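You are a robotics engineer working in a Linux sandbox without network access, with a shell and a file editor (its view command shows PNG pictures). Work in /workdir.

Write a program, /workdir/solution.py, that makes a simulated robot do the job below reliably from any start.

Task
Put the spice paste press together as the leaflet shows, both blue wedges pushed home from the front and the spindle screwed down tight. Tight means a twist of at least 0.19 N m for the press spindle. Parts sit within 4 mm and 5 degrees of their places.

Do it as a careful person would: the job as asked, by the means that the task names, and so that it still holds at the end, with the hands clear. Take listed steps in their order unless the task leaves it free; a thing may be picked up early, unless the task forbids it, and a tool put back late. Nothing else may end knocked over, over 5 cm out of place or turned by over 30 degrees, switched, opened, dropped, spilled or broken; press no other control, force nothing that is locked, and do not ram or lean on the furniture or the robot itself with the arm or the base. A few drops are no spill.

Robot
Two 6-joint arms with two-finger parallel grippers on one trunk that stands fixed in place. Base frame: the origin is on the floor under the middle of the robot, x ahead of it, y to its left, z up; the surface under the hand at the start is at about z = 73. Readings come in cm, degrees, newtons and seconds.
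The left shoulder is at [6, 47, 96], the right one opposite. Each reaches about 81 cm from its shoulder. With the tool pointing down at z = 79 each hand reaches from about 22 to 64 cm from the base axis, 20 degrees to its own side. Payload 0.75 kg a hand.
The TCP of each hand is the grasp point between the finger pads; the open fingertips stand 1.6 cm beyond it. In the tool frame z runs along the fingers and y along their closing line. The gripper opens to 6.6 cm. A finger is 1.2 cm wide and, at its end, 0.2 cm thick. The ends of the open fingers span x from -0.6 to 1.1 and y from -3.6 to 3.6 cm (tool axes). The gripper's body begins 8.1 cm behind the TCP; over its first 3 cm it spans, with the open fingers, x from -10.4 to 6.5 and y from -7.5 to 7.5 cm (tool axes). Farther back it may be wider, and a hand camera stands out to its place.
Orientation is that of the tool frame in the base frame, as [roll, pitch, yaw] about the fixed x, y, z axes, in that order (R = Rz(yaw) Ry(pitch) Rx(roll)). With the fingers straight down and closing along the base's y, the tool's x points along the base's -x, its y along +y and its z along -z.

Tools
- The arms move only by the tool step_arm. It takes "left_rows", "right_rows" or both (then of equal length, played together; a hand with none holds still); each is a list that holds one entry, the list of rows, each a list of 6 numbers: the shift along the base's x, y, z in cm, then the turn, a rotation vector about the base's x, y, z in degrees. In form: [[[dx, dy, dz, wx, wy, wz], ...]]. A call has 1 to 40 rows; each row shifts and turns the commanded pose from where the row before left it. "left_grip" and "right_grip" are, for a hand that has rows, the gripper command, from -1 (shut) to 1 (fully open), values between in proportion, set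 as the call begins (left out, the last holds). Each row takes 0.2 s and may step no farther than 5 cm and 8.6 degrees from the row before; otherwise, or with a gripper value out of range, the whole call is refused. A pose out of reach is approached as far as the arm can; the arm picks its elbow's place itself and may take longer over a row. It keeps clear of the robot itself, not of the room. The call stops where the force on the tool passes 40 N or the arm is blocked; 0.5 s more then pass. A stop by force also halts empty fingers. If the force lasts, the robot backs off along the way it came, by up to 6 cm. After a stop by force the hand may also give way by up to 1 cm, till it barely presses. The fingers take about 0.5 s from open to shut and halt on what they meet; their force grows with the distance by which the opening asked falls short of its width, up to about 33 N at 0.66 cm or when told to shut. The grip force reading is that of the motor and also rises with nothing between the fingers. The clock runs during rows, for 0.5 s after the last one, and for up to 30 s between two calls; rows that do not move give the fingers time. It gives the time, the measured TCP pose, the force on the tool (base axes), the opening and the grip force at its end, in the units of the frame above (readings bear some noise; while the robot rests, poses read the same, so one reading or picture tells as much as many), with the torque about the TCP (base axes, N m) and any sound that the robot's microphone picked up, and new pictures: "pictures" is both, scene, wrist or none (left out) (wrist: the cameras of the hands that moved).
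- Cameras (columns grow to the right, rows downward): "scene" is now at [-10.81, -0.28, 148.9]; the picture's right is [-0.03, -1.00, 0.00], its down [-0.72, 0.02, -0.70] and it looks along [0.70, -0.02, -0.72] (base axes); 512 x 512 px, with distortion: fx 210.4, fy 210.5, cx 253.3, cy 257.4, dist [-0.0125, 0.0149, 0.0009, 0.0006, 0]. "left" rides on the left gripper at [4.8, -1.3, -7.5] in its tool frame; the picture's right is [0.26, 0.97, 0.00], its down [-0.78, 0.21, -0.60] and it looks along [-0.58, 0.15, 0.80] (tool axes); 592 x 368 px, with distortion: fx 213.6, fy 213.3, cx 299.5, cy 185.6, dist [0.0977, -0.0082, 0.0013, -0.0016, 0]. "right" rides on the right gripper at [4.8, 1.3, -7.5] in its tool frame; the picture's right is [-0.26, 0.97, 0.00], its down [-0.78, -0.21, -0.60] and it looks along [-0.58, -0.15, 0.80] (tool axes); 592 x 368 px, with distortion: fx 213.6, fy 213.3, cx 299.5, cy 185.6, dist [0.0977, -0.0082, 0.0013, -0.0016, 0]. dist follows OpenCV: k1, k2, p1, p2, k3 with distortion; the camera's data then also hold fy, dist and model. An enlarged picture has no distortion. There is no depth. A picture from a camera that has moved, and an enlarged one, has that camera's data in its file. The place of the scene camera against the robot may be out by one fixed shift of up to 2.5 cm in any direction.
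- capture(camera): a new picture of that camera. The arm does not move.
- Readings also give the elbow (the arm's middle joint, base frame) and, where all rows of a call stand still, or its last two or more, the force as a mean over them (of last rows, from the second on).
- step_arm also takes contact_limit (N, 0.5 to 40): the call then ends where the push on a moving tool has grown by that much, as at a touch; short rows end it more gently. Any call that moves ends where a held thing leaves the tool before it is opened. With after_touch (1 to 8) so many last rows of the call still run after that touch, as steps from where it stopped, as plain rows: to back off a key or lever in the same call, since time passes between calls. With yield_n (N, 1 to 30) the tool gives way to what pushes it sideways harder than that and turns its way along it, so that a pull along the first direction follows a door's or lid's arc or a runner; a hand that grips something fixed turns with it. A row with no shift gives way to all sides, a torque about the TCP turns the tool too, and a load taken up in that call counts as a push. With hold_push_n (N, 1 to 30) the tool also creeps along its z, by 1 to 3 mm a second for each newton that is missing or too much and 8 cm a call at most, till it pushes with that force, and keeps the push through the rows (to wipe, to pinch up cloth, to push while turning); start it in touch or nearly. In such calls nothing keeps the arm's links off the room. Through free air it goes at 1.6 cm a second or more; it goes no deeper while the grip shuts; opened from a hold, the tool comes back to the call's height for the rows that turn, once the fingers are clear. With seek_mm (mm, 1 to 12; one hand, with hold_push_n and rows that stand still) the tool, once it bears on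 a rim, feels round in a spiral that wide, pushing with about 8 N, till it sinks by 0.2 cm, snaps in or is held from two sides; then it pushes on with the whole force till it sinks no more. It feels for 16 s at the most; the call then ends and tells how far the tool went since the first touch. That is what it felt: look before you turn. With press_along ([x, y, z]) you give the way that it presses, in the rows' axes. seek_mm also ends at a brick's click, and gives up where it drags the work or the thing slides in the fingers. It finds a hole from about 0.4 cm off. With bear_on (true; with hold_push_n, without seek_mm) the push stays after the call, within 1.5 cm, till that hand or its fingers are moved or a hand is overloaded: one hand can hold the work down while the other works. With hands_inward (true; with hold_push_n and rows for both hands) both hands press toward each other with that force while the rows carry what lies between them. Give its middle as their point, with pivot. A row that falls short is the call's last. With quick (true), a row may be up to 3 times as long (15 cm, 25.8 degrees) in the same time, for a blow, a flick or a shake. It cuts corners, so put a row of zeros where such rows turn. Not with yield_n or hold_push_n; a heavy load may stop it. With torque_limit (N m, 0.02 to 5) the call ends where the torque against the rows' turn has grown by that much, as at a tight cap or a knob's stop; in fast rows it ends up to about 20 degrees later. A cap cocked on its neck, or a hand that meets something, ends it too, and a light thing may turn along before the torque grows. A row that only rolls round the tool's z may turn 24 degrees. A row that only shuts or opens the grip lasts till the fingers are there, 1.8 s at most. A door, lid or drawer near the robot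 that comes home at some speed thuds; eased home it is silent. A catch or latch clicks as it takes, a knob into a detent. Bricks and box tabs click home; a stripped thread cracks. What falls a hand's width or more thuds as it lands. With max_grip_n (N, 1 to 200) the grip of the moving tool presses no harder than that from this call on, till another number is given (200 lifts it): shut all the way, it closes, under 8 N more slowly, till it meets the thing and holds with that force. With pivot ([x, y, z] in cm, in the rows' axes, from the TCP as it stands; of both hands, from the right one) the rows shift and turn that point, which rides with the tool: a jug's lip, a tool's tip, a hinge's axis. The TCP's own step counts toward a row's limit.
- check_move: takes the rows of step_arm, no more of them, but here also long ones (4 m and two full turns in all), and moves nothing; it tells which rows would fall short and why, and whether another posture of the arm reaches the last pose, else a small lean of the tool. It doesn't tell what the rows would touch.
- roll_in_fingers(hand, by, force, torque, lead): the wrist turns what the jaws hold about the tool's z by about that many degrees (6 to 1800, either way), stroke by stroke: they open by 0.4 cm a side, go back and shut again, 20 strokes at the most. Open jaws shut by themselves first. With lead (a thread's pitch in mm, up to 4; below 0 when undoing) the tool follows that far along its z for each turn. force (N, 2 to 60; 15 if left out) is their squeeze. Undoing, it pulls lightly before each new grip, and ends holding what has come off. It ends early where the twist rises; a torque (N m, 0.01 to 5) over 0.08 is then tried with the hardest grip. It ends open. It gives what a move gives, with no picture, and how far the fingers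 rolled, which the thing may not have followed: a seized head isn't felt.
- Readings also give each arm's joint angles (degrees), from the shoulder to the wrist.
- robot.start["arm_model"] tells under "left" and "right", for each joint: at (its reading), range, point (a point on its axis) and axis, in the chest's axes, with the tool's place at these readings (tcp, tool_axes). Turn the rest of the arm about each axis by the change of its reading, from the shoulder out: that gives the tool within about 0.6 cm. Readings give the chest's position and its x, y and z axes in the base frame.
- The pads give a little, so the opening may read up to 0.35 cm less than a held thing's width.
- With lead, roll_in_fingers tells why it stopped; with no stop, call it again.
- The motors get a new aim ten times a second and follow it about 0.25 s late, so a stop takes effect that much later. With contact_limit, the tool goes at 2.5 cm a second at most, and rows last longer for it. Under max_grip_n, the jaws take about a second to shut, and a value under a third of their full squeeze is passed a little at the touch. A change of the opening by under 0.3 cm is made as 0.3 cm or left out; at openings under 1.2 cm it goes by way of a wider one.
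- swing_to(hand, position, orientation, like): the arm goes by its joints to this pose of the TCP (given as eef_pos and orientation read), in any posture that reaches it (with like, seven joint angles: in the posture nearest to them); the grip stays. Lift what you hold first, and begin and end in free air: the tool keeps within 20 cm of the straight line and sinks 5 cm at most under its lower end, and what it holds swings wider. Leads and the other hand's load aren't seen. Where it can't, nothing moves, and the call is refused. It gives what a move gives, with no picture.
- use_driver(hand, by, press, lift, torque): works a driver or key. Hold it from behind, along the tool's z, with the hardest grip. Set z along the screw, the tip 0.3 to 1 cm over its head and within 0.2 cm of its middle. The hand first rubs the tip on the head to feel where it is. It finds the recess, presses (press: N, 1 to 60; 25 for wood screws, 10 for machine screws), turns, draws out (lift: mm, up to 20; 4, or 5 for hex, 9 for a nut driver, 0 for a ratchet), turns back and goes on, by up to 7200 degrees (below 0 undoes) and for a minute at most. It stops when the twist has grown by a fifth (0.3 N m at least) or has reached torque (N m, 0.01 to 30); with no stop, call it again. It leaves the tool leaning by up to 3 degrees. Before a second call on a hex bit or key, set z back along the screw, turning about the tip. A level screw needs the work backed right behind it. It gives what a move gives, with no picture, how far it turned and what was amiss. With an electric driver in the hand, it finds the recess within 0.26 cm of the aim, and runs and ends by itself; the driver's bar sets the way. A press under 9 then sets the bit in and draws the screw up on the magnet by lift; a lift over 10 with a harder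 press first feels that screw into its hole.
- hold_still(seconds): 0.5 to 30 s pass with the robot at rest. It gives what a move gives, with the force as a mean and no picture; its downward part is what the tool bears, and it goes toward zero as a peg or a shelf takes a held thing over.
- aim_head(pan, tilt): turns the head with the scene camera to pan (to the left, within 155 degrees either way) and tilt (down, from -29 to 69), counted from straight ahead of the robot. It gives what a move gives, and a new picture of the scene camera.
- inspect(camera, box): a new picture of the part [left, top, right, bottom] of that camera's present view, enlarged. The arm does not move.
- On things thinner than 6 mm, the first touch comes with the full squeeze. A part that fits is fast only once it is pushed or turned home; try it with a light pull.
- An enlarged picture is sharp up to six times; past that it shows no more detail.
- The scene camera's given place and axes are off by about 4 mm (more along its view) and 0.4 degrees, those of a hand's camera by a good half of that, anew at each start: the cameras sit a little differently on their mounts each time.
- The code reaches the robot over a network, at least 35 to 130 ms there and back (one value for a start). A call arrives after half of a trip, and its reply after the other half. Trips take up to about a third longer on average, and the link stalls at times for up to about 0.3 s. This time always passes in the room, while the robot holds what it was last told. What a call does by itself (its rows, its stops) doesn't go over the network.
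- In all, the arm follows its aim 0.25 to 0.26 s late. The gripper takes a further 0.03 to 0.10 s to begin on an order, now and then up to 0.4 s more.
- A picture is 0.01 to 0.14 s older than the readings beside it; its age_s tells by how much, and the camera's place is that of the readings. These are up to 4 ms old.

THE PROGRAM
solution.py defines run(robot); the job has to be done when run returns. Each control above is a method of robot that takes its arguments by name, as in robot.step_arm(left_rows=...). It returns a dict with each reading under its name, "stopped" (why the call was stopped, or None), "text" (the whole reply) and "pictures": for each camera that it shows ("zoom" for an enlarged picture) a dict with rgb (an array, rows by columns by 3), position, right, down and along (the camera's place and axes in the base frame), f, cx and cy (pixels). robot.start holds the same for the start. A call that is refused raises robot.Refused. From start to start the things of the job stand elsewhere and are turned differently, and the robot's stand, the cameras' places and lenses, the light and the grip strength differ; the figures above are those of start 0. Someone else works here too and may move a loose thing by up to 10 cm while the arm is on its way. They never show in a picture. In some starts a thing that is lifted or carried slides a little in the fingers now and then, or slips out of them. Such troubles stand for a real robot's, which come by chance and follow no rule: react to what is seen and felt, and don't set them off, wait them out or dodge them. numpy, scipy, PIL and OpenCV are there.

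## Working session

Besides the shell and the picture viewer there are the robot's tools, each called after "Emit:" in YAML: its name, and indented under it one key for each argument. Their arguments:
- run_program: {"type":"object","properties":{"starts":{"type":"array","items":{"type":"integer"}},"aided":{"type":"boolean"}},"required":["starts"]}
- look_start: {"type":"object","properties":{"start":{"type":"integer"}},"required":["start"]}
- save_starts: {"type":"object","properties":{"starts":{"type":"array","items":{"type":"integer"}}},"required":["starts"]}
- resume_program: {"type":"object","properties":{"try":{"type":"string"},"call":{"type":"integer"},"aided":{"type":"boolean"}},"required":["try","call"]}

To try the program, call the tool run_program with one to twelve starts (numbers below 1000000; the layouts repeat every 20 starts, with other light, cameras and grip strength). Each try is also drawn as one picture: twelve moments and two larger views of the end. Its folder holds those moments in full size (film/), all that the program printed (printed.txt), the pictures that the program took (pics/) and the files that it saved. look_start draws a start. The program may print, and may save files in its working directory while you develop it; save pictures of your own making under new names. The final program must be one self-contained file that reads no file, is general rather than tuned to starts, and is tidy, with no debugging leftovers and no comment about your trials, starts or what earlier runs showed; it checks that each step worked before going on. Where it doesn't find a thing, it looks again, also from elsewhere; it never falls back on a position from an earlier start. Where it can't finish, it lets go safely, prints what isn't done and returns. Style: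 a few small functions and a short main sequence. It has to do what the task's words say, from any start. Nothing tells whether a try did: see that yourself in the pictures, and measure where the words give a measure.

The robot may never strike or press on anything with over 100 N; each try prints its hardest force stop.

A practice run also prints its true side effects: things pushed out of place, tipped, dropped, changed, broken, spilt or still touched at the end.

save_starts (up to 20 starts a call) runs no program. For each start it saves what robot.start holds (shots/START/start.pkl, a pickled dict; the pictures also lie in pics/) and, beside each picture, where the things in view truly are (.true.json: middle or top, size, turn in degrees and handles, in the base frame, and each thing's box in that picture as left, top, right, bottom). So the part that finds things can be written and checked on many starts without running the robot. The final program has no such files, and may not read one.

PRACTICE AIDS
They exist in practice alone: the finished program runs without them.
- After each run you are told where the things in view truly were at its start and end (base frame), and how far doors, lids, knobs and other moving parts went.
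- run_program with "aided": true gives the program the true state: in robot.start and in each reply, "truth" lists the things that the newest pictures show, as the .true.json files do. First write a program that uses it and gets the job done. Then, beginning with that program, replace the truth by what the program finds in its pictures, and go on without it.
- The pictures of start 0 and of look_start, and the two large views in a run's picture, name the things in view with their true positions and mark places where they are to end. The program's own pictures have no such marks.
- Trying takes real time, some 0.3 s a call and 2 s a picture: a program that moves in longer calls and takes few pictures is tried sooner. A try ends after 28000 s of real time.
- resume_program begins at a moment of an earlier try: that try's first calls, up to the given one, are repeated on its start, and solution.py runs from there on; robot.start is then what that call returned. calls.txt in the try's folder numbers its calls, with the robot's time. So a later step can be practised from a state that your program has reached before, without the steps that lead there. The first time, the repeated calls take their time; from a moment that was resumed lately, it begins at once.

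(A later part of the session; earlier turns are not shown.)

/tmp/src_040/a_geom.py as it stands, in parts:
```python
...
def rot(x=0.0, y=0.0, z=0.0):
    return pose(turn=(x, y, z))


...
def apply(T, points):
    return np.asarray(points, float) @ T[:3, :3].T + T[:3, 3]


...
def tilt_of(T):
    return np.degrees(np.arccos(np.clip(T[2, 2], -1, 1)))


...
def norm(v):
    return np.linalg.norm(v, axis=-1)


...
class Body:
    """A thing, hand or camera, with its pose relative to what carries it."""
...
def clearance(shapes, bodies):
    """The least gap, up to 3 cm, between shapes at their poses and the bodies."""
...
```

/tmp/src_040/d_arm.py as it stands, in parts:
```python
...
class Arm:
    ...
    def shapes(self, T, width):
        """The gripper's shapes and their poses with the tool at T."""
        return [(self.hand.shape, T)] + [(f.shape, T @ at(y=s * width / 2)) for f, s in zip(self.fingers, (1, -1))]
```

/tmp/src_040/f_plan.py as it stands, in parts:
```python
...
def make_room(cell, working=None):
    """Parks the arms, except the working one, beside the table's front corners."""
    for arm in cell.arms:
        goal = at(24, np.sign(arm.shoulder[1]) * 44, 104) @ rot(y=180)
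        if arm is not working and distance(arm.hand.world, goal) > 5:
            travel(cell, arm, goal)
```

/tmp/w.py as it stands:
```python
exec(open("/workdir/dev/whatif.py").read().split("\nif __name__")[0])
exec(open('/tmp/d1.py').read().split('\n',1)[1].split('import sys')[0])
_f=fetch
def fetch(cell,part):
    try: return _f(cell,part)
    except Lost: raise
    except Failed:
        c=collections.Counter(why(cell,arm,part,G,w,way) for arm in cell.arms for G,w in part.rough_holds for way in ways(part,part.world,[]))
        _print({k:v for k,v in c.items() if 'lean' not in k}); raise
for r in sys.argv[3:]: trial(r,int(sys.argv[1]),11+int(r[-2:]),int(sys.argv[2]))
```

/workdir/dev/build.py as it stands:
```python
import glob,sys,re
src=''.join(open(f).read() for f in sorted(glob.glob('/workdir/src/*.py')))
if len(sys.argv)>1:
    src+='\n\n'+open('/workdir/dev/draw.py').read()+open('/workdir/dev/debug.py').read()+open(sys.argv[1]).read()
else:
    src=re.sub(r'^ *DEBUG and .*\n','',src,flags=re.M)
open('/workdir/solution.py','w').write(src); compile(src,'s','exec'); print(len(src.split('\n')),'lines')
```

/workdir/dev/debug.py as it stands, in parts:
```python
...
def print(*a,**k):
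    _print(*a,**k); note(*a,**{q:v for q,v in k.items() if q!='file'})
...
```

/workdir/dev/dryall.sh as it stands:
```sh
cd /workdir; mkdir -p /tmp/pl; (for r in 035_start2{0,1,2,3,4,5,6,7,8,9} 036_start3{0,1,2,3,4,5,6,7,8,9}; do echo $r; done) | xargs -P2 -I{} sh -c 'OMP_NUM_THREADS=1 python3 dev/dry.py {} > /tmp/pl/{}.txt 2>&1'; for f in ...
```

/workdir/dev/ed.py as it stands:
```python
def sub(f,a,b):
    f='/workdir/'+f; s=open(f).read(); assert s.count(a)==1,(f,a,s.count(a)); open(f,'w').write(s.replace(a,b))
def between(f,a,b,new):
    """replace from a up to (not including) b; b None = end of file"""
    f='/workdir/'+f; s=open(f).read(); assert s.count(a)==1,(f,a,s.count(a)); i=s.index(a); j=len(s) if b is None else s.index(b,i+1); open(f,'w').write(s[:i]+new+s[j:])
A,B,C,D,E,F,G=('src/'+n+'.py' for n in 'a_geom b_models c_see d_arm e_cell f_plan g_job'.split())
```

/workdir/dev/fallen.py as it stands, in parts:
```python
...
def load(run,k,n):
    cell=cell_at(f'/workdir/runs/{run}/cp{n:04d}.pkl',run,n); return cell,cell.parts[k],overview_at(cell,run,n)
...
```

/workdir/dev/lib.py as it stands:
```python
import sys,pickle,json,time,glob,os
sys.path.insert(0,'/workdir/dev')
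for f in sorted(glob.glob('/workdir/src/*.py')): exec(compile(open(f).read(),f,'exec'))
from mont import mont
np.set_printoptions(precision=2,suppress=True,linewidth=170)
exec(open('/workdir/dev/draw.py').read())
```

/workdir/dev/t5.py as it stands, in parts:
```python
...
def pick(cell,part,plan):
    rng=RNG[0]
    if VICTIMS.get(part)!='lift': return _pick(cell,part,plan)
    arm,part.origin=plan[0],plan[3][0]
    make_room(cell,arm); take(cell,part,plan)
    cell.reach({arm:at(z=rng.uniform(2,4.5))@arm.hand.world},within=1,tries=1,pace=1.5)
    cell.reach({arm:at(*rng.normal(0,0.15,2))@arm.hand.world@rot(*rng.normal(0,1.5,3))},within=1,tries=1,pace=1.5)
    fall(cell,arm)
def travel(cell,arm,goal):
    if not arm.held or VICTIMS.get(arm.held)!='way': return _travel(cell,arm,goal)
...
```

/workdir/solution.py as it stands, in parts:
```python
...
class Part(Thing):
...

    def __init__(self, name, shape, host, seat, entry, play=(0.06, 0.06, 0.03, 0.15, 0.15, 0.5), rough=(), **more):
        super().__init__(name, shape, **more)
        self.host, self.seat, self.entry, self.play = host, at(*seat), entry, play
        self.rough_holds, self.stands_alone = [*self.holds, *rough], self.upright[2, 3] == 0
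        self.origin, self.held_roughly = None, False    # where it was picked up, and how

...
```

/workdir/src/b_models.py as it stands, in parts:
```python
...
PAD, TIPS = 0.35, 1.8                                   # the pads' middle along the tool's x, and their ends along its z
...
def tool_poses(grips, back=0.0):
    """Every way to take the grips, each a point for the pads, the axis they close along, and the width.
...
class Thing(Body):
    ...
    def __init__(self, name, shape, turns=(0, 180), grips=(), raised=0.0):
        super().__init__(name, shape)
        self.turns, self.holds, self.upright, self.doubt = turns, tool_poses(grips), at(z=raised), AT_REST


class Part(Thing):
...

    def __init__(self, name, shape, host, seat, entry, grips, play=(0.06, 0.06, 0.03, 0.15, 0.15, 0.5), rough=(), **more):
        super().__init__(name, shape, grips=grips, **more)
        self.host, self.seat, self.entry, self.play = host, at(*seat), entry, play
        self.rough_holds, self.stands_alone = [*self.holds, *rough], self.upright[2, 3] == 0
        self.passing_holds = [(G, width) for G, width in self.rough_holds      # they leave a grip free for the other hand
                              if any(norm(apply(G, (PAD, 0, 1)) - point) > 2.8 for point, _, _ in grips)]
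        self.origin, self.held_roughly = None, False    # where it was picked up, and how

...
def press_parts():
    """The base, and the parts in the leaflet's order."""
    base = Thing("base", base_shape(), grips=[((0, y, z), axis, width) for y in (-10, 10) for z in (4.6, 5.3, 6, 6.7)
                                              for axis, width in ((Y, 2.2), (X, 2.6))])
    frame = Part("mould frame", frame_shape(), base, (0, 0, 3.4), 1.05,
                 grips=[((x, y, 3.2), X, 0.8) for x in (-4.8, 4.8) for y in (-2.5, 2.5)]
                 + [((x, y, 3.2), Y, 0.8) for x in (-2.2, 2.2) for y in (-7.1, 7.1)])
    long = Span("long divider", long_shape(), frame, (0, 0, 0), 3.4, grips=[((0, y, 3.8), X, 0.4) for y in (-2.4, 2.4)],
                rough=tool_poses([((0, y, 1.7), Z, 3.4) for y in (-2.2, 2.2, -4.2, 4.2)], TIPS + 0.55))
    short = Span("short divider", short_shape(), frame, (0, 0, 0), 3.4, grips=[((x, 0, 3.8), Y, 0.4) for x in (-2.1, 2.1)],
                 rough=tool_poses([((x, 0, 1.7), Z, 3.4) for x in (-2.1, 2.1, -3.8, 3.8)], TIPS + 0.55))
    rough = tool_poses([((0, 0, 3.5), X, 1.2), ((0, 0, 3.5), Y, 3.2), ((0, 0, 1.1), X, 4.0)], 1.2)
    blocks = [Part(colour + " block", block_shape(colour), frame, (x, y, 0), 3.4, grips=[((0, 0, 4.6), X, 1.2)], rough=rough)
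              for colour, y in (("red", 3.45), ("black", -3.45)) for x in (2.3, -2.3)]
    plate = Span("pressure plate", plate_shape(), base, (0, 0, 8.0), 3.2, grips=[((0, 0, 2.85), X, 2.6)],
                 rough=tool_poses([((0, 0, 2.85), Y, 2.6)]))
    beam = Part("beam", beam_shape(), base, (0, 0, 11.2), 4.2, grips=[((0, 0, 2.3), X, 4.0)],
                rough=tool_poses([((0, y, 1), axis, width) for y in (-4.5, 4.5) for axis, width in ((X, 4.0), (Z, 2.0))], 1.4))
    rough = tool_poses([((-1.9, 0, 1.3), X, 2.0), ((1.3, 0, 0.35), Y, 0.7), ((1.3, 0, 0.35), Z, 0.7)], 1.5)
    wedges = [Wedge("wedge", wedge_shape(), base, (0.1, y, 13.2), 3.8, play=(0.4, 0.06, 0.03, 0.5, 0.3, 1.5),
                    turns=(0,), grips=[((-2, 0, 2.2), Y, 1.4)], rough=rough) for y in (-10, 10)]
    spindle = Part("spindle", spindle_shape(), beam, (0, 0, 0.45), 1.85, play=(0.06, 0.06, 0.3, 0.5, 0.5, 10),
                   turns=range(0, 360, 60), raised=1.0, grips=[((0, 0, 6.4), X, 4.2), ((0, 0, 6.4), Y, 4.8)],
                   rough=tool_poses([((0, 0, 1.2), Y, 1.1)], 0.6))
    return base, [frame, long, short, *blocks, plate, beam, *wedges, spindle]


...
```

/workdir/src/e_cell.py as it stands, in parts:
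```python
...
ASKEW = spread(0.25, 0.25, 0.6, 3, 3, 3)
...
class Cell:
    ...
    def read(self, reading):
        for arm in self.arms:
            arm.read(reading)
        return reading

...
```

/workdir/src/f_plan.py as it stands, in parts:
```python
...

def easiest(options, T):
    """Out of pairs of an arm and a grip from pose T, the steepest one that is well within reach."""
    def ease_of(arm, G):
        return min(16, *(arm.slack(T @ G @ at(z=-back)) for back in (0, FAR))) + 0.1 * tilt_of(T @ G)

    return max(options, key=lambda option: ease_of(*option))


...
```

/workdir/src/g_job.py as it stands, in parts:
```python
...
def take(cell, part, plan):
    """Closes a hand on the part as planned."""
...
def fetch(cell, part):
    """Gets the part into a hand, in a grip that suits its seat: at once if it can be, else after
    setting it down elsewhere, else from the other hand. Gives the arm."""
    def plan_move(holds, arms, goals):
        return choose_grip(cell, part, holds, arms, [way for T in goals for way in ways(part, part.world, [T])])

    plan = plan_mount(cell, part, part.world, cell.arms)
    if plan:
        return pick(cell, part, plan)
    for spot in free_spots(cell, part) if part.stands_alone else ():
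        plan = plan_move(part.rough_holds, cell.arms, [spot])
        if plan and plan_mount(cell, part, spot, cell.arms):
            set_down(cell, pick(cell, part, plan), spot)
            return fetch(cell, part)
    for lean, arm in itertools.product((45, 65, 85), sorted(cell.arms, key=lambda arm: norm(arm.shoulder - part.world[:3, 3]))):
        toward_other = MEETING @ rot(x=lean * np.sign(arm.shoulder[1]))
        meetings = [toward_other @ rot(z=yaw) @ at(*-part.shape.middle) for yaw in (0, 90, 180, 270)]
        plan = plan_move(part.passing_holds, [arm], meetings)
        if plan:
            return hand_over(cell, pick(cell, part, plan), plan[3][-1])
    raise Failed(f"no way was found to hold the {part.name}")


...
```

```bash
cd /workdir; cat > /tmp/ed6.py <<'E'
exec(open('/workdir/dev/ed.py').read())
sub(B,"""    def __init__(self, name, shape, host, seat, entry, grips, play=(0.06, 0.06, 0.03, 0.15, 0.15, 0.5), rough=(), **more):
        super().__init__(name, shape, grips=grips, **more)
""","""    def __init__(self, name, shape, host, seat, entry, play=(0.06, 0.06, 0.03, 0.15, 0.15, 0.5), rough=(), **more):
        super().__init__(name, shape, **more)
""")
sub(B,"""        self.passing_holds = [(G, width) for G, width in self.rough_holds      # they leave a grip free for the other hand
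                              if any(norm(apply(G, (PAD, 0, 1)) - point) > 2.8 for point, _, _ in grips)]
""","")
sub(B,"tool_poses([((0, 0, 1.2), Y, 1.1)], 0.6)","tool_poses([((0, 0, 1.8), axis, 1.1) for axis in (X, Y)], 1.2)")
sub(B,"((0, 0, 3.5), X, 1.2), ((0, 0, 3.5), Y, 3.2)","((0, 0, 3.5), X, 1.2), ((0, 0, 3.8), Y, 3.2)")
sub(G,"""    for lean, arm in itertools.product((45, 65, 85)""","""    holds = passing_holds(cell.arms[0], part)
    for lean, arm in itertools.product((45, 65, 85)""")
sub(G,"plan_move(part.passing_holds, [arm], meetings)","plan_move(holds, [arm], meetings)")
sub(F,"def easiest(options, T):",'''def passing_holds(arm, part):
    """The holds that leave another hand room to take the part from above."""
    takers = [arm.shapes(rot(z=turn) @ G, width + 2.2)[1:] for G, width in part.holds if tilt_of(G) > 179 for turn in part.turns]

    def leaves_room(G, width):
        giver = [Body("giver", shape, T) for shape, T in arm.shapes(G, width)[1:]]
        return any(clearance(taker, giver) > 0.6 for taker in takers)

    return [hold for hold in part.rough_holds if leaves_room(*hold)]


def easiest(options, T):''')
E
python3 /tmp/ed6.py; (python3 /tmp/w.py 11 9 039_start43 039_start48 039_start42 > /tmp/w1.txt 2>&1 & (python3 /tmp/w.py 3 6 039_start41 039_start44; python3 /tmp/w.py 9 6 039_start41 039_start45;python3 /tmp/w.py 8 6 039_start41; python3 /tmp/w.py 2 6 039_start42 ) > /tmp/w2.txt 2>&1; wait); cat /tmp/w1.txt /tmp/w2.txt | grep -c ": ok"; cat /tmp/w1.txt /tmp/w2.txt | grep -v "^base\|: ok" | sed 's/  */ /g; s/tilt //; s/yaw //'; grep -ho "ok .*" /tmp/w1.txt | tr '\n' ' '
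```

```text
59
42 spindl 75 at [44. 10.] -43: the other hand cannot take the spi 5s
{'slack0': 138, 'self': 14}
44 red bl 90 at [49. -8.] 47: no way was found to hold the red b 2s
{'slack0': 116, 'self': 36}
44 red bl 90 at [ 52. -10.] 53: no way was found to hold the red b 2s
{'self': 33, 'gap pressure plate 0': 1, 'slack0': 99, 'slack2': 2, 'gap board 0': 9, 'gap beam 0': 3, 'gap base 0': 3, 'gap beam 1': 1, 'gap base 2': 1}
45 wedge 90 at [46. 15.] 6: no way was found to hold the wedge 1s
ok 4s ok 2s ok 3s ok 4s ok 3s ok 4s ok 1s ok 2s ok 4s ok 3s ok 2s ok 3s ok 3s ok 2s ok 3s ok 3s ok 2s ok 2s ok 1s ok 2s ok 1s ok 2s ok 4s ok 1s ok 2s ok 3s 
```

```bash
cd /workdir; python3 - <<'E'
exec(open('/workdir/dev/ed.py').read())
sub('dev/t5.py',"    make_room(cell,arm); take(cell,part,plan)\n","    make_room(cell,arm)\n    try: take(cell,part,plan)\n    except Lost:\n        part.doubt=ASKEW; raise\n")
sub('dev/t5.py',"SEED=1","SEED=2")
E
python3 dev/build.py dev/t5.py; bash dev/dryall.sh | grep -vc "ok$"
```

```text
1960 lines
0
```

Emit:
run_program:
  starts: [0,1,2,3,4,5,6,7,8,9]
  aided: true

```text
start 0: the program ran to its end; ended at 1326 s after 935 calls; force stops 0; side effects: none; picture: runs/041_start0/film.png
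truly, at the start (base frame, cm): paste press base middle [52.0, 2.0, 80.7], turned -90.0 degrees; mould frame middle [64.2, 37.5, 75.5], turned -90.0 degrees; long divider middle [54.5, 37.5, 75.5], turned -90.0 degrees; short divider middle [48.8, 37.5, 75.5], turned -90.0 degrees; red press block middle [48.4, -17.4, 76.1], turned 2.0 degrees; red press block middle [49.0, -32.2, 76.1], turned 2.0 degrees; black press block middle [48.7, -24.8, 76.1], turned 2.0 degrees; black press block middle [49.3, -39.6, 76.1], turned 2.0 degrees; pressure plate middle [66.0, -27.7, 74.9], turned -88.0 degrees; press beam middle [57.5, -28.1, 74.9], turned -88.0 degrees; locking wedge middle [51.9, 25.0, 74.7], turned -90.0 degrees; locking wedge middle [51.9, 19.8, 74.7], turned -90.0 degrees; press spindle middle [64.5, 22.0, 77.9], turned -90.0 degrees; parts board middle [58.0, 31.5, 75.4], turned -90.0 degrees; parts board middle [57.5, -28.1, 73.4], turned -88.0 degrees
truly, at the end (base frame, cm): paste press base middle [32.0, 2.8, 80.7], turned -90.0 degrees; mould frame middle [31.9, 2.7, 78.2], turned -90.0 degrees; red press block middle [29.7, 6.2, 78.8], turned 90.0 degrees; black press block middle [29.5, -0.8, 78.8], turned -90.0 degrees; pressure plate middle [31.9, 2.8, 82.2], turned 90.0 degrees; press beam middle [32.0, 2.9, 85.3], turned -90.0 degrees; locking wedge middle [32.1, -7.3, 87.1], turned -90.0 degrees; locking wedge middle [32.0, 12.9, 87.1], turned -90.0 degrees; press spindle middle [63.2, 20.5, 80.9], turned -91.0 degrees
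truly, parts that move: second towel arm turns from 0 (shut) to 122 (open) degrees: 77 at the start, 77 to 77 on the way, 77 at the end; lowest towel arm turns from 0 (shut) to 122 (open) degrees: 42 at the start, 42 to 42 on the way, 42 at the end
mould:1 DROP long divider from 8.7 call 90
Looking again: injected drop
long :1 short:1 DROP red block from 6.7 call 230
Looking again: injected drop
red b:1 red b:1 black:1 black:1 DROP pressure plate from 8.0 call 464
Looking again: injected drop
press:2 beam:1 wedge:1 pinch 3.53 wedge:1 pinch 3.53 DROP spindle from 6.5 call 764
Looking again: injected drop
Looking again: the spindle was not found
Looking again: the spindle was not found
Looking again: the spindle was not found
Looking again: the spindle was not found
Looking again: the spindle was not found
FAILED spindle it went wrong again and again

start 1: the program ran to its end; ended at 1794 s after 1097 calls; force stops 0; side effects: none; picture: runs/041_start1/film.png
truly, at the start (base frame, cm): paste press base middle [52.0, -3.0, 80.7], turned -90.0 degrees; mould frame middle [64.2, 32.5, 75.5], turned -90.0 degrees; long divider middle [54.5, 32.5, 75.5], turned -90.0 degrees; short divider middle [48.8, 32.5, 75.5], turned -90.0 degrees; red press block middle [49.8, -24.8, 76.1], turned -4.0 degrees; red press block middle [48.8, -39.6, 76.1], turned -4.0 degrees; black press block middle [49.3, -32.2, 76.1], turned -4.0 degrees; black press block middle [48.4, -47.0, 76.1], turned -4.0 degrees; pressure plate middle [66.2, -37.0, 74.9], turned -94.0 degrees; press beam middle [57.8, -36.5, 74.9], turned -94.0 degrees; locking wedge middle [51.9, 20.0, 74.7], turned -90.0 degrees; locking wedge middle [51.9, 14.8, 74.7], turned -90.0 degrees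; press spindle middle [64.5, 17.0, 77.9], turned -90.0 degrees
truly, at the end (base frame, cm): paste press base middle [51.2, -3.1, 80.7], turned -90.0 degrees; mould frame middle [51.2, -3.1, 78.2], turned -90.0 degrees; short divider middle [51.2, -3.1, 78.2], turned 0.0 degrees; red press block middle [48.8, 0.3, 78.8], turned -91.0 degrees; black press block middle [48.9, -6.4, 78.8], turned -90.0 degrees; pressure plate middle [51.3, -3.0, 82.2], turned 90.0 degrees; press beam middle [51.2, -3.0, 85.3], turned -90.0 degrees; locking wedge middle [51.3, -13.1, 87.1], turned -90.0 degrees; locking wedge middle [51.4, 6.9, 87.1], turned -90.0 degrees; press spindle middle [51.2, -3.0, 86.6], turned -87.0 degrees
truly, parts that move: second towel arm turns from 0 (shut) to 122 (open) degrees: 77 at the start, 77 to 77 on the way, 77 at the end; third towel arm turns from 0 (shut) to 122 (open) degrees: 117 at the start, 117 to 117 on the way, 117 at the end; lowest towel arm turns from 0 (shut) to 122 (open) degrees: 42 at the start, 42 to 42 on the way, 42 at the end
mould:1 DROP long divider from 8.0 call 117
Looking again: injected drop
long :1 short:1 red b:1 red b:1 DROP black block from 3.6 call 368
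Looking again: injected drop
black:1 black:1 Looking again: stopped in row 7 (right hand): the held thing left the tool
DROP pressure plate from 10.6 call 542
Looking again: injected drop
press:1 Looking again: stopped in row 6 (right hand): the held thing left the tool
beam:1 wedge:1 pinch 3.55 wedge:1 pinch 3.55 DROP spindle from 11.2 call 844
Looking again: injected drop
spind:1 tight True -0.73 -0.68 pinch 3.55 pinch 3.53

start 2: the program ran to its end; ended at 1373 s after 967 calls; force stops 0; side effects: none; picture: runs/041_start2/film.png
truly, at the start (base frame, cm): paste press base middle [52.0, 2.0, 80.7], turned -90.0 degrees; mould frame middle [64.2, 37.5, 75.5], turned -90.0 degrees; long divider middle [54.5, 37.5, 75.5], turned -90.0 degrees; short divider middle [48.8, 37.5, 75.5], turned -90.0 degrees; red press block middle [48.3, -17.2, 76.1], turned 4.0 degrees; red press block middle [49.2, -32.0, 76.1], turned 4.0 degrees; black press block middle [48.8, -24.6, 76.1], turned 4.0 degrees; black press block middle [49.7, -39.4, 76.1], turned 4.0 degrees; pressure plate middle [66.2, -27.2, 74.9], turned -86.0 degrees; press beam middle [57.7, -27.8, 74.9], turned -86.0 degrees; locking wedge middle [51.9, 25.0, 74.7], turned -90.0 degrees; locking wedge middle [51.9, 19.8, 74.7], turned -90.0 degrees; press spindle middle [64.5, 22.0, 77.9], turned -90.0 degrees; parts board middle [57.7, -27.8, 73.4], turned -86.0 degrees
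truly, at the end (base frame, cm): paste press base middle [34.0, 2.3, 80.7], turned -90.0 degrees; mould frame middle [33.9, 2.2, 78.2], turned -90.0 degrees; red press block middle [31.7, 5.7, 78.8], turned -91.0 degrees; black press block middle [31.6, -1.1, 78.8], turned 89.0 degrees; pressure plate middle [34.1, 2.4, 82.2], turned 89.0 degrees; press beam middle [34.0, 2.4, 85.3], turned -91.0 degrees; locking wedge middle [34.2, 12.3, 87.1], turned -90.0 degrees; locking wedge middle [34.0, -7.7, 87.1], turned -90.0 degrees; press spindle middle [58.4, 13.3, 74.5], turned 160.0 degrees
truly, parts that move: second towel arm turns from 0 (shut) to 122 (open) degrees: 77 at the start, 77 to 77 on the way, 77 at the end
mould:1 DROP long divider from 3.3 call 88
Looking again: injected drop
long :1 short:1 red b:1 DROP red block from 10.9 call 287
Looking again: injected drop
red b:1 black:1 black:1 press:1 DROP beam from 7.1 call 544
Looking again: injected drop
beam:1 wedge:2 pinch 3.53 wedge:1 pinch 3.53 Looking again: stopped in row 13 (left hand): the held thing left the tool
DROP spindle from 14.0 call 818
Looking again: injected drop
Looking again: the fingers missed the spindle
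gone: spindle
Looking again: the fingers missed the spindle
gone: spindle
Looking again: the fingers missed the spindle
gone: spindle
Looking again: the fingers missed the spindle
FAILED spindle it went wrong again and again

start 3: the program ran to its end; ended at 1568 s after 1035 calls; force stops 0; side effects: none; picture: runs/041_start3/film.png
truly, at the start (base frame, cm): paste press base middle [52.0, 7.0, 80.7], turned -90.0 degrees; mould frame middle [64.2, 42.5, 75.5], turned -90.0 degrees; long divider middle [54.5, 42.5, 75.5], turned -90.0 degrees; short divider middle [48.8, 42.5, 75.5], turned -90.0 degrees; red press block middle [50.3, -14.6, 76.1], turned -7.0 degrees; red press block middle [48.4, -29.3, 76.1], turned -7.0 degrees; black press block middle [49.4, -21.9, 76.1], turned -7.0 degrees; black press block middle [47.5, -36.6, 76.1], turned -7.0 degrees; pressure plate middle [65.9, -27.8, 74.9], turned -97.0 degrees; press beam middle [57.5, -26.7, 74.9], turned -97.0 degrees; locking wedge middle [51.9, 30.0, 74.7], turned -90.0 degrees; locking wedge middle [51.9, 24.8, 74.7], turned -90.0 degrees; press spindle middle [64.5, 27.0, 77.9], turned -90.0 degrees; parts board middle [58.0, 36.5, 75.4], turned -90.0 degrees; parts board middle [57.5, -26.7, 73.4], turned -97.0 degrees
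truly, at the end (base frame, cm): paste press base middle [50.8, 7.3, 80.7], turned -90.0 degrees; mould frame middle [50.7, 7.4, 78.2], turned -90.0 degrees; short divider middle [50.7, 7.4, 78.2], turned 0.0 degrees; red press block middle [48.5, 10.8, 78.8], turned -90.0 degrees; black press block middle [48.5, 4.1, 78.8], turned -90.0 degrees; pressure plate middle [50.8, 7.3, 82.2], turned 90.0 degrees; press beam middle [50.7, 7.3, 85.3], turned -90.0 degrees; locking wedge middle [50.8, -2.7, 87.1], turned -90.0 degrees; locking wedge middle [50.9, 17.3, 87.1], turned -90.0 degrees; press spindle middle [50.7, 7.3, 86.6], turned 88.0 degrees
truly, parts that move: second towel arm turns from 0 (shut) to 122 (open) degrees: 77 at the start, 77 to 77 on the way, 77 at the end; lowest towel arm turns from 0 (shut) to 122 (open) degrees: 42 at the start, 42 to 42 on the way, 42 at the end
mould:1 long :1 DROP short divider from 6.3 call 171
Looking again: injected drop
short:1 red b:1 red b:1 black:1 DROP black block from 5.4 call 421
Looking again: injected drop
black:1 DROP pressure plate from 10.6 call 509
Looking again: injected drop
press:1 beam:2 wedge:1 pinch 3.54 wedge:1 pinch 3.54 DROP spindle from 13.7 call 791
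Looking again: injected drop
spind:1 tight True -0.70 -0.71 pinch 3.54 pinch 3.54

start 4: the program ran to its end; ended at 1626 s after 1077 calls; force stops 0; side effects: none; picture: runs/041_start4/film.png
truly, at the start (base frame, cm): paste press base middle [57.0, 2.0, 80.7], turned -90.0 degrees; mould frame middle [69.2, 37.5, 75.5], turned -90.0 degrees; long divider middle [59.5, 37.5, 75.5], turned -90.0 degrees; short divider middle [53.8, 37.5, 75.5], turned -90.0 degrees; red press block middle [53.8, -17.9, 76.1], turned -2.0 degrees; red press block middle [53.3, -32.7, 76.1], turned -2.0 degrees; black press block middle [53.5, -25.3, 76.1], turned -2.0 degrees; black press block middle [53.0, -40.1, 76.1], turned -2.0 degrees; pressure plate middle [70.6, -29.6, 74.9], turned -92.0 degrees; press beam middle [62.1, -29.3, 74.9], turned -92.0 degrees; locking wedge middle [56.9, 25.0, 74.7], turned -90.0 degrees; locking wedge middle [56.9, 19.8, 74.7], turned -90.0 degrees; press spindle middle [69.5, 22.0, 77.9], turned -90.0 degrees; parts board middle [63.0, 31.5, 75.4], turned -90.0 degrees
truly, at the end (base frame, cm): paste press base middle [56.2, 2.0, 80.7], turned -89.0 degrees; mould frame middle [56.2, 2.1, 78.2], turned -90.0 degrees; short divider middle [56.2, 2.1, 78.2], turned 0.0 degrees; red press block middle [58.6, 5.6, 78.8], turned 90.0 degrees; red press block middle [54.0, 5.6, 78.8], turned -90.0 degrees; black press block middle [54.1, -1.2, 78.8], turned -90.0 degrees; pressure plate middle [56.2, 2.0, 82.2], turned 91.0 degrees; press beam middle [56.2, 2.1, 85.3], turned -89.0 degrees; locking wedge middle [56.4, -8.0, 87.1], turned -90.0 degrees; locking wedge middle [56.2, 12.1, 87.1], turned -90.0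 degrees; press spindle middle [56.2, 2.1, 86.6], turned 151.0 degrees
truly, parts that move: second towel arm turns from 0 (shut) to 122 (open) degrees: 77 at the start, 77 to 77 on the way, 77 at the end; lowest towel arm turns from 0 (shut) to 122 (open) degrees: 42 at the start, 42 to 42 on the way, 42 at the end
mould:1 long :1 DROP short divider from 8.5 call 137
Looking again: injected drop
short:1 red b:1 red b:1 black:1 DROP black block from 12.8 call 391
Looking again: injected drop
black:1 DROP pressure plate from 11.7 call 479
Looking again: injected drop
Looking again: the pressure plate did not go in
press:1 beam:1 wedge:1 pinch 3.53 wedge:1 pinch 3.53 DROP spindle from 12.9 call 837
Looking again: injected drop
spind:1 tight True -0.71 -0.70 pinch 3.55 pinch 3.53

start 5: the program ran to its end; ended at 1807 s after 1086 calls; force stops 1, the hardest at 40 N; side effects: none; picture: runs/041_start5/film.png
truly, at the start (base frame, cm): paste press base middle [52.0, 2.0, 80.7], turned -90.0 degrees; mould frame middle [64.2, 37.5, 75.5], turned -90.0 degrees; long divider middle [54.5, 37.5, 75.5], turned -90.0 degrees; short divider middle [48.8, 37.5, 75.5], turned -90.0 degrees; red press block middle [48.5, -17.0, 76.1], turned -1.0 degrees; red press block middle [48.3, -31.8, 76.1], turned -1.0 degrees; black press block middle [48.4, -24.4, 76.1], turned -1.0 degrees; black press block middle [48.2, -39.2, 76.1], turned -1.0 degrees; pressure plate middle [65.5, -28.3, 74.9], turned -91.0 degrees; press beam middle [57.0, -28.2, 74.9], turned -91.0 degrees; locking wedge middle [51.9, 25.0, 74.7], turned -90.0 degrees; locking wedge middle [51.9, 19.8, 74.7], turned -90.0 degrees; press spindle middle [64.5, 22.0, 77.9], turned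 -90.0 degrees; parts board middle [57.0, -28.2, 73.4], turned -91.0 degrees
truly, at the end (base frame, cm): paste press base middle [51.0, 2.2, 80.7], turned -89.0 degrees; mould frame middle [50.9, 2.2, 78.2], turned -89.0 degrees; long divider middle [56.6, 37.4, 74.8], turned -90.0 degrees; short divider middle [50.9, 2.3, 78.2], turned 1.0 degrees; red press block middle [53.2, 5.8, 78.8], turned 91.0 degrees; red press block middle [48.5, 5.6, 78.8], turned -89.0 degrees; black press block middle [48.7, -1.1, 78.8], turned -89.0 degrees; pressure plate middle [51.1, 2.3, 82.2], turned 91.0 degrees; press beam middle [51.0, 2.1, 85.3], turned -89.0 degrees; locking wedge middle [51.3, -7.9, 87.1], turned -89.0 degrees; locking wedge middle [50.9, 12.2, 87.1], turned -89.0 degrees; press spindle middle [51.0, 2.1, 86.6], turned 91.0 degrees
truly, parts that move: lowest towel arm turns from 0 (shut) to 122 (open) degrees: 42 at the start, 42 to 42 on the way, 42 at the end; second towel arm turns from 0 (shut) to 122 (open) degrees: 77 at the start, 77 to 77 on the way, 77 at the end
Looking again: stopped in row 4 (right hand): the force on the tool passed its limit at 40 N (the readings are from after the stop)
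mould:2 DROP long divider from 4.1 call 136
Looking again: injected drop
FAILED long divider no way was found to hold the long divider
short:1 red b:1 red b:1 black:1 DROP black block from 20.8 call 369
Looking again: injected drop
gone: long divider
black:1 Looking again: the pressure plate did not go in
gone: long divider
press:1 DROP beam from 12.0 call 621
Looking again: injected drop
beam:1 wedge:1 pinch 3.52 wedge:1 pinch 3.52 DROP spindle from 7.9 call 847
Looking again: injected drop
gone: long divider
spind:1 tight True -0.70 -0.65 pinch 3.52 pinch 3.52

start 6: the program ran to its end; ended at 1478 s after 977 calls; force stops 0; side effects: none; picture: runs/041_start6/film.png
truly, at the start (base frame, cm): paste press base middle [52.0, 2.0, 80.7], turned -90.0 degrees; mould frame middle [64.7, 40.3, 75.5], turned -90.0 degrees; long divider middle [55.0, 40.2, 75.5], turned -90.0 degrees; short divider middle [49.3, 40.2, 75.5], turned -90.0 degrees; red press block middle [49.3, -16.4, 76.1], turned 0.0 degrees; red press block middle [49.3, -31.2, 76.1], turned 0.0 degrees; black press block middle [49.3, -23.8, 76.1], turned 0.0 degrees; black press block middle [49.3, -38.6, 76.1], turned 0.0 degrees; pressure plate middle [66.5, -27.5, 74.9], turned -90.0 degrees; press beam middle [58.0, -27.5, 74.9], turned -90.0 degrees; locking wedge middle [52.5, 27.7, 74.7], turned -90.0 degrees; locking wedge middle [52.5, 22.5, 74.7], turned -90.0 degrees; press spindle middle [65.1, 24.8, 77.9], turned -90.0 degrees; parts board middle [58.6, 34.3, 75.4], turned -90.0 degrees
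truly, at the end (base frame, cm): paste press base middle [51.2, 2.2, 80.7], turned -90.0 degrees; mould frame middle [51.2, 2.2, 78.2], turned -90.0 degrees; long divider middle [51.2, 2.2, 78.2], turned -90.0 degrees; short divider middle [51.2, 2.2, 78.2], turned 0.0 degrees; red press block middle [53.4, 5.6, 78.8], turned 90.0 degrees; red press block middle [49.0, 5.8, 78.8], turned -90.0 degrees; black press block middle [48.9, -1.2, 78.8], turned -90.0 degrees; pressure plate middle [51.2, 2.3, 82.2], turned 90.0 degrees; press beam middle [51.2, 2.2, 85.3], turned -90.0 degrees; locking wedge middle [51.3, -7.8, 87.1], turned -90.0 degrees; locking wedge middle [51.3, 12.1, 87.1], turned -90.0 degrees; press spindle middle [51.2, 2.2, 86.6], turned -164.0 degrees
truly, parts that move: second towel arm turns from 0 (shut) to 122 (open) degrees: 77 at the start, 77 to 77 on the way, 77 at the end; lowest towel arm turns from 0 (shut) to 122 (open) degrees: 42 at the start, 42 to 42 on the way, 42 at the end
DROP mould frame from 10.8 call 51
Looking again: injected drop
mould:1 long :1 DROP short divider from 10.7 call 179
Looking again: injected drop
short:1 red b:1 red b:1 black:1 DROP black block from 16.0 call 405
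Looking again: injected drop
black:1 press:1 beam:2 wedge:1 pinch 3.53 wedge:1 pinch 3.53 DROP spindle from 9.5 call 754
Looking again: injected drop
spind:1 tight True -0.70 -0.68 pinch 3.53 pinch 3.53

start 7: the program ran to its end; ended at 2108 s after 1263 calls; force stops 1, the hardest at 40 N; side effects: none; picture: runs/041_start7/film.png
truly, at the start (base frame, cm): paste press base middle [57.0, -3.0, 80.7], turned -90.0 degrees; mould frame middle [69.2, 32.5, 75.5], turned -90.0 degrees; long divider middle [59.5, 32.5, 75.5], turned -90.0 degrees; short divider middle [53.8, 32.5, 75.5], turned -90.0 degrees; red press block middle [54.4, -22.9, 76.1], turned -3.0 degrees; red press block middle [53.5, -37.7, 76.1], turned -3.0 degrees; black press block middle [54.0, -30.3, 76.1], turned -3.0 degrees; black press block middle [53.1, -45.1, 76.1], turned -3.0 degrees; pressure plate middle [70.9, -35.0, 74.9], turned -93.0 degrees; press beam middle [62.5, -34.5, 74.9], turned -93.0 degrees; locking wedge middle [56.9, 20.0, 74.7], turned -90.0 degrees; locking wedge middle [56.9, 14.8, 74.7], turned -90.0 degrees; press spindle middle [69.5, 17.0, 77.9], turned -90.0 degrees; parts board middle [62.5, -34.5, 73.4], turned -93.0 degrees
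truly, at the end (base frame, cm): paste press base middle [55.2, -2.9, 80.7], turned -93.0 degrees; mould frame middle [55.2, -2.8, 78.2], turned -93.0 degrees; short divider middle [55.1, -2.9, 78.2], turned 177.0 degrees; red press block middle [57.6, 0.4, 78.8], turned 87.0 degrees; red press block middle [53.2, 0.7, 78.8], turned 87.0 degrees; black press block middle [52.7, -6.1, 78.8], turned 87.0 degrees; pressure plate middle [55.2, -2.8, 82.2], turned 87.0 degrees; press beam middle [55.1, -2.8, 85.3], turned -93.0 degrees; locking wedge middle [54.8, -12.8, 87.1], turned -93.0 degrees; locking wedge middle [55.8, 7.1, 87.1], turned -93.0 degrees; press spindle middle [55.1, -2.8, 86.6], turned -153.0 degrees
truly, parts that move: second towel arm turns from 0 (shut) to 122 (open) degrees: 77 at the start, 77 to 77 on the way, 77 at the end; lowest towel arm turns from 0 (shut) to 122 (open) degrees: 42 at the start, 42 to 42 on the way, 42 at the end
Looking again: stopped in row 4 (left hand): the force on the tool passed its limit at 40 N (the readings are from after the stop)
DROP mould frame from 4.4 call 92
Looking again: injected drop
mould:1 long :1 DROP short divider from 9.1 call 228
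Looking again: injected drop
short:1 Looking again: stopped in row 9 (right hand): the held thing left the tool
Looking again: stopped in row 8 (right hand): the held thing left the tool
red b:1 red b:1 Looking again: stopped in row 9 (right hand): the held thing left the tool
black:1 Looking again: stopped in row 6 (right hand): the held thing left the tool
DROP black block from 20.2 call 606
Looking again: injected drop
black:1 press:1 beam:1 wedge:1 pinch 3.52 wedge:1 pinch 3.52 DROP spindle from 4.7 call 949
Looking again: injected drop
spind:1 tight True -0.70 -0.63 pinch 3.52 pinch 3.54

start 8: the program ran to its end; ended at 1634 s after 1034 calls; force stops 0; side effects: none; picture: runs/041_start8/film.png
truly, at the start (base frame, cm): paste press base middle [57.0, 2.0, 80.7], turned -90.0 degrees; mould frame middle [69.2, 37.5, 75.5], turned -90.0 degrees; long divider middle [59.5, 37.5, 75.5], turned -90.0 degrees; short divider middle [53.8, 37.5, 75.5], turned -90.0 degrees; red press block middle [54.3, -19.2, 76.1], turned -5.0 degrees; red press block middle [53.0, -34.0, 76.1], turned -5.0 degrees; black press block middle [53.7, -26.6, 76.1], turned -5.0 degrees; black press block middle [52.4, -41.3, 76.1], turned -5.0 degrees; pressure plate middle [70.5, -31.8, 74.9], turned -95.0 degrees; press beam middle [62.0, -31.0, 74.9], turned -95.0 degrees; locking wedge middle [56.9, 25.0, 74.7], turned -90.0 degrees; locking wedge middle [56.9, 19.8, 74.7], turned -90.0 degrees; press spindle middle [69.5, 22.0, 77.9], turned -90.0 degrees; parts board middle [62.0, -31.0, 73.4], turned -95.0 degrees
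truly, at the end (base frame, cm): paste press base middle [56.2, 2.0, 80.7], turned -89.0 degrees; mould frame middle [56.1, 1.9, 78.2], turned -89.0 degrees; long divider middle [57.7, 37.6, 74.8], turned -90.0 degrees; short divider middle [56.1, 1.9, 78.2], turned 1.0 degrees; red press block middle [53.8, 5.4, 78.8], turned 91.0 degrees; black press block middle [53.9, -1.5, 78.8], turned -90.0 degrees; pressure plate middle [56.2, 1.9, 82.2], turned 91.0 degrees; press beam middle [56.1, 2.0, 85.3], turned -89.0 degrees; locking wedge middle [56.4, -8.0, 87.1], turned -89.0 degrees; locking wedge middle [56.1, 11.9, 87.1], turned -89.0 degrees; press spindle middle [56.1, 2.0, 86.6], turned -149.0 degrees
truly, parts that move: second towel arm turns from 0 (shut) to 122 (open) degrees: 77 at the start, 77 to 77 on the way, 77 at the end; lowest towel arm turns from 0 (shut) to 122 (open) degrees: 42 at the start, 42 to 42 on the way, 42 at the end
mould:1 DROP long divider from 2.9 call 90
Looking again: injected drop
FAILED long divider no way was found to hold the long divider
short:1 DROP red block from 8.8 call 175
Looking again: injected drop
gone: long divider
red b:1 red b:1 black:1 black:1 DROP pressure plate from 8.9 call 411
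Looking again: injected drop
gone: long divider
Looking again: the pressure plate did not go in
gone: long divider
press:2 beam:1 wedge:1 pinch 3.54 wedge:1 pinch 3.54 DROP spindle from 4.9 call 782
Looking again: injected drop
spind:1 tight True -0.70 -0.72 pinch 3.51 pinch 3.54

start 9: the program ran to its end; ended at 1734 s after 1085 calls; force stops 0; side effects: none; picture: runs/041_start9/film.png
truly, at the start (base frame, cm): paste press base middle [52.0, 7.0, 80.7], turned -90.0 degrees; mould frame middle [64.2, 42.5, 75.5], turned -90.0 degrees; long divider middle [54.5, 42.5, 75.5], turned -90.0 degrees; short divider middle [48.8, 42.5, 75.5], turned -90.0 degrees; red press block middle [49.4, -13.2, 76.1], turned -2.0 degrees; red press block middle [48.9, -28.0, 76.1], turned -2.0 degrees; black press block middle [49.1, -20.6, 76.1], turned -2.0 degrees; black press block middle [48.7, -35.4, 76.1], turned -2.0 degrees; pressure plate middle [66.2, -24.9, 74.9], turned -92.0 degrees; press beam middle [57.7, -24.6, 74.9], turned -92.0 degrees; locking wedge middle [51.9, 30.0, 74.7], turned -90.0 degrees; locking wedge middle [51.9, 24.8, 74.7], turned -90.0 degrees; press spindle middle [64.5, 27.0, 77.9], turned -90.0 degrees; parts board middle [57.7, -24.6, 73.4], turned -92.0 degrees
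truly, at the end (base frame, cm): paste press base middle [50.7, 7.0, 80.7], turned -89.0 degrees; mould frame middle [50.6, 6.9, 78.2], turned 91.0 degrees; long divider middle [50.6, 7.0, 78.2], turned -89.0 degrees; short divider middle [43.3, 42.4, 73.2], turned -91.0 degrees; red press block middle [52.9, 10.3, 78.8], turned 90.0 degrees; red press block middle [48.3, 10.4, 78.8], turned -90.0 degrees; black press block middle [48.4, 3.6, 78.8], turned -90.0 degrees; black press block middle [53.0, 3.5, 78.8], turned -90.0 degrees; pressure plate middle [50.7, 7.0, 82.2], turned 91.0 degrees; press beam middle [50.7, 7.0, 85.3], turned -90.0 degrees; locking wedge middle [50.9, -2.9, 87.1], turned -90.0 degrees; locking wedge middle [50.7, 17.0, 87.1], turned -89.0 degrees; press spindle middle [50.7, 7.0, 86.6], turned -29.0 degrees
truly, parts that move: second towel arm turns from 0 (shut) to 122 (open) degrees: 77 at the start, 77 to 77 on the way, 77 at the end; lowest towel arm turns from 0 (shut) to 122 (open) degrees: 42 at the start, 42 to 42 on the way, 42 at the end
Looking again: the mould frame is not where it was
gone: mould frame
DROP mould frame from 7.7 call 92
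Looking again: injected drop
mould:1 Looking again: stopped in row 9 (left hand): the held thing left the tool
Looking again: stopped in row 7 (left hand): the held thing left the tool
long :1 DROP short divider from 4.3 call 293
Looking again: injected drop
FAILED short divider no way was found to hold the short divider
red b:1 red b:1 black:1 black:1 press:1 beam:1 wedge:1 pinch 3.54 DROP wedge from 3.4 call 703
Looking again: injected drop
gone: short divider
wedge:1 pinch 3.54 DROP spindle from 7.4 call 815
Looking again: injected drop
gone: short divider
spind:1 tight True -0.73 -0.72 pinch 3.54 pinch 3.54
```

```bash
cd /workdir
for s in 5 7; do echo == $s; grep -v "look@" runs/041_start$s/log.txt | sed -n 3,14p | cut -c1-330; done; echo; grep -n "search spindle" -A1 runs/041_start2/log.txt | cut -c1-150 | head -8;  grep -n "grip spindle\|closed" runs/041_start2/log.txt | tail -9 | cut -c1-170; python3 - <<'E'
exec(open('/workdir/dev/offline.py').read())
for s in range(10):
    out=[]
    for k,nm,a,r in pickle.load(open(f'/workdir/runs/041_start{s}/calls.pkl','rb'))[0]:
        if 'left the tool' in (r.get('stopped') or ''): 
            side='left' if 'left hand' in r['stopped'] else 'right'; out.append((k,np.round(r[side+'_eef_pos']).tolist()))
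    print(s,out)
E
```

```text
== 5
base 1.16 board 1.51 board 1.44 mould 1.3 spind 1.26 beam 1.34 red b 1.27 red b 1.24 black 1.3 black 1.24 wedge 1.48 wedge 1.42 press 1.08 long  1.25 short 1.13 
grip base left at [0.   9.7  6.17] x [ 0.    0.87 -0.5 ] z [ 0.   -0.5  -0.87] q [-30.  50.  68. -34.  51.  79.] [-42.  27. 115. -54.  28.  95.] cost 0.60
grip base right at [ 0.   -9.7   6.17] x [ 0.   -0.87 -0.5 ] z [ 0.    0.5  -0.87] q [ 31.  52.  64.  33.  52. -76.] [ 47.  31. 106.  47.  28. -83.] cost 0.60
   !! call 26 step_arm ['stops so far: 1, the hardest at 40 N', 'stopped in row 4 (right hand): the force on the tool passed its limit at 40 N (the readings are from after the stop); the commanded pose is now the measured one']
Looking again: stopped in row 4 (right hand): the force on the tool passed its limit at 40 N (the readings are from after the stop)
== lost: call 26 t=206s
   truth base [52.0, 2.0] 0;
grip base left at [0.   9.7  6.88] x [ 0.    0.87 -0.5 ] z [ 0.   -0.5  -0.87] q [-30.  47.  72. -33.  48.  83.] [-42.  25. 118. -54.  25.  99.] cost 0.67
grip base right at [ 0.   -9.7   6.88] x [ 0.   -0.87 -0.5 ] z [ 0.    0.5  -0.87] q [ 32.  54.  60.  31.  56. -72.] [ 47.  31. 104.  43.  31. -76.] cost 0.60
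slid [(array([-0.27, -0.03, -0.17,  0.15, -0.01, -0.12]), 2.58, array([  9. , -11.6, -15.5])), (array([-0.35,  0.18, -0.23, -0.49,  0.57,  0.44]), 2.58, array([ 9.7, 12.4, -8.4]))]
  base off [-0.37 -0.13  0.    0.    0.   -0.05]
grip mould frame left at [-4.8  -2.85  3.2 ] x [0. 1. 0.] z [ 0.  0. -1.] q [-14.  51.  65.   2.  62.  79.] [-65.  44.  74.   2.  60.  27.] cost 0.00
== 7
base 1.2 board 1.55 board 1.52 mould 1.34 spind 1.25 beam 1.39 red b 1.31 red b 1.25 black 1.26 black 1.25 wedge 1.46 wedge 1.35 press 1.15 long  1.22 short 1.1 
grip base left at [ 0.   10.25  6.45] x [ 0.   -0.71  0.71] z [ 0.   -0.71 -0.71] q [-26.  66.  42. -48.  59. -95.] [-43.  32. 113. -89.  31. -54.] cost 2.09
grip base right at [ 0.   -9.7   6.88] x [ 0.   -0.87 -0.5 ] z [ 0.    0.5  -0.87] q [ 25.  59.  49.  31.  62. -77.] [ 41.  25. 116.  53.  28. -95.] cost 1.09
slid [(array([-0.43, -0.03,  0.28, -0.04,  0.34, -0.26]), 2.58, array([  8.8, -15.7, -14.3])), (array([-0.51,  0.4 ,  0.21, -0.01,  0.36,  0.45]), 2.58, array([  7.8,  16.9, -15.6]))]
  base off [-0.85  0.33  0.    0.    0.   -0.35]
grip base left at [ 0.3  10.    5.47] x [-0.87  0.   -0.5 ] z [ 0.5   0.   -0.87] q [ -67.   35.  101.   44.   40. -102.] [ -64.   28.  115.   52.   33. -108.] cost 0.60
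   !! call 46 step_arm ['stops so far: 1, the hardest at 40 N', 'stopped in row 4 (left hand): the force on the tool passed its limit at 40 N (the readings are from after the stop); the commanded pose is now the measured one']
Looking again: stopped in row 4 (left hand): the force on the tool passed its limit at 40 N (the readings are from after the stop)
== lost: call 46 t=267s
   truth base [32.1, -2.8] 0;
grip base left at [ 0.3  10.    5.47] x [-0.87  0.   -0.5 ] z [ 0.5   0.   -0.87] q [ -67.   35.  101.   44.   40. -101.] [ -63.   28.  115.   52.   34. -107.] cost 0.60
slid [(array([-0.26, -0.66,  0.11, -0.03,  0.05, -2.23]), 2.18, array([  2.6, -17.7, -12.3]))]

424:  search spindle call 806 at [53.07 11.48 74.69]
425-     1.30 [53.61 10.73 74.46] tilt 69 [(1.44, 0.69, 69), (1.16, 0.69, 123)]
--
441:  search spindle call 846 at [58.09 13.5  74.29]
442-     1.18 [57.92 13.43 74.49] tilt 69 [(1.15, 0.72, 121), (1.22, 0.74, 128)]
--
455:  search spindle call 881 at [57.98 13.45 74.4 ]
456-     1.17 [57.94 13.41 74.46] tilt 69 [(1.11, 0.69, 126), (1.23, 0.74, 127)]
432:closed 4.65 4.8
445:grip spindle left at [0.13 0.   6.72] x [-0.38  0.   -0.92] z [-0.92  0.    0.38] q [-25.  64.  53. -51.  48.  85.] [-37.  42.  74. -83.  49. 106.] cost 2.36
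449:closed 4.22 4.8
459:grip spindle left at [0.13 0.   6.72] x [-0.38  0.   -0.92] z [-0.92  0.    0.38] q [-25.  64.  54. -51.  47.  86.] [-37.  42.  74. -83.  49. 106.] cost 2.39
463:closed 4.22 4.8
473:grip spindle left at [0.13 0.   6.72] x [-0.38  0.   -0.92] z [-0.92  0.    0.38] q [-25.  63.  54. -51.  47.  85.] [-37.  42.  74. -83.  49. 106.] cost 2.35
477:closed 4.25 4.8
487:grip spindle left at [0.13 0.   6.72] x [-0.38  0.   -0.92] z [-0.92  0.    0.38] q [-25.  64.  54. -51.  47.  85.] [-37.  42.  74. -83.  49. 106.] cost 2.39
491:closed 4.25 4.8
0 []
1 [(506, [59.0, -39.0, 81.0]), (632, [58.0, -36.0, 81.0])]
2 [(781, [56.0, 12.0, 91.0])]
3 []
4 []
5 []
6 []
7 [(314, [55.0, -23.0, 83.0]), (352, [55.0, -23.0, 83.0]), (474, [55.0, -30.0, 83.0]), (568, [54.0, -45.0, 94.0])]
8 []
9 [(178, [54.0, 45.0, 82.0]), (213, [54.0, 40.0, 82.0])]
```

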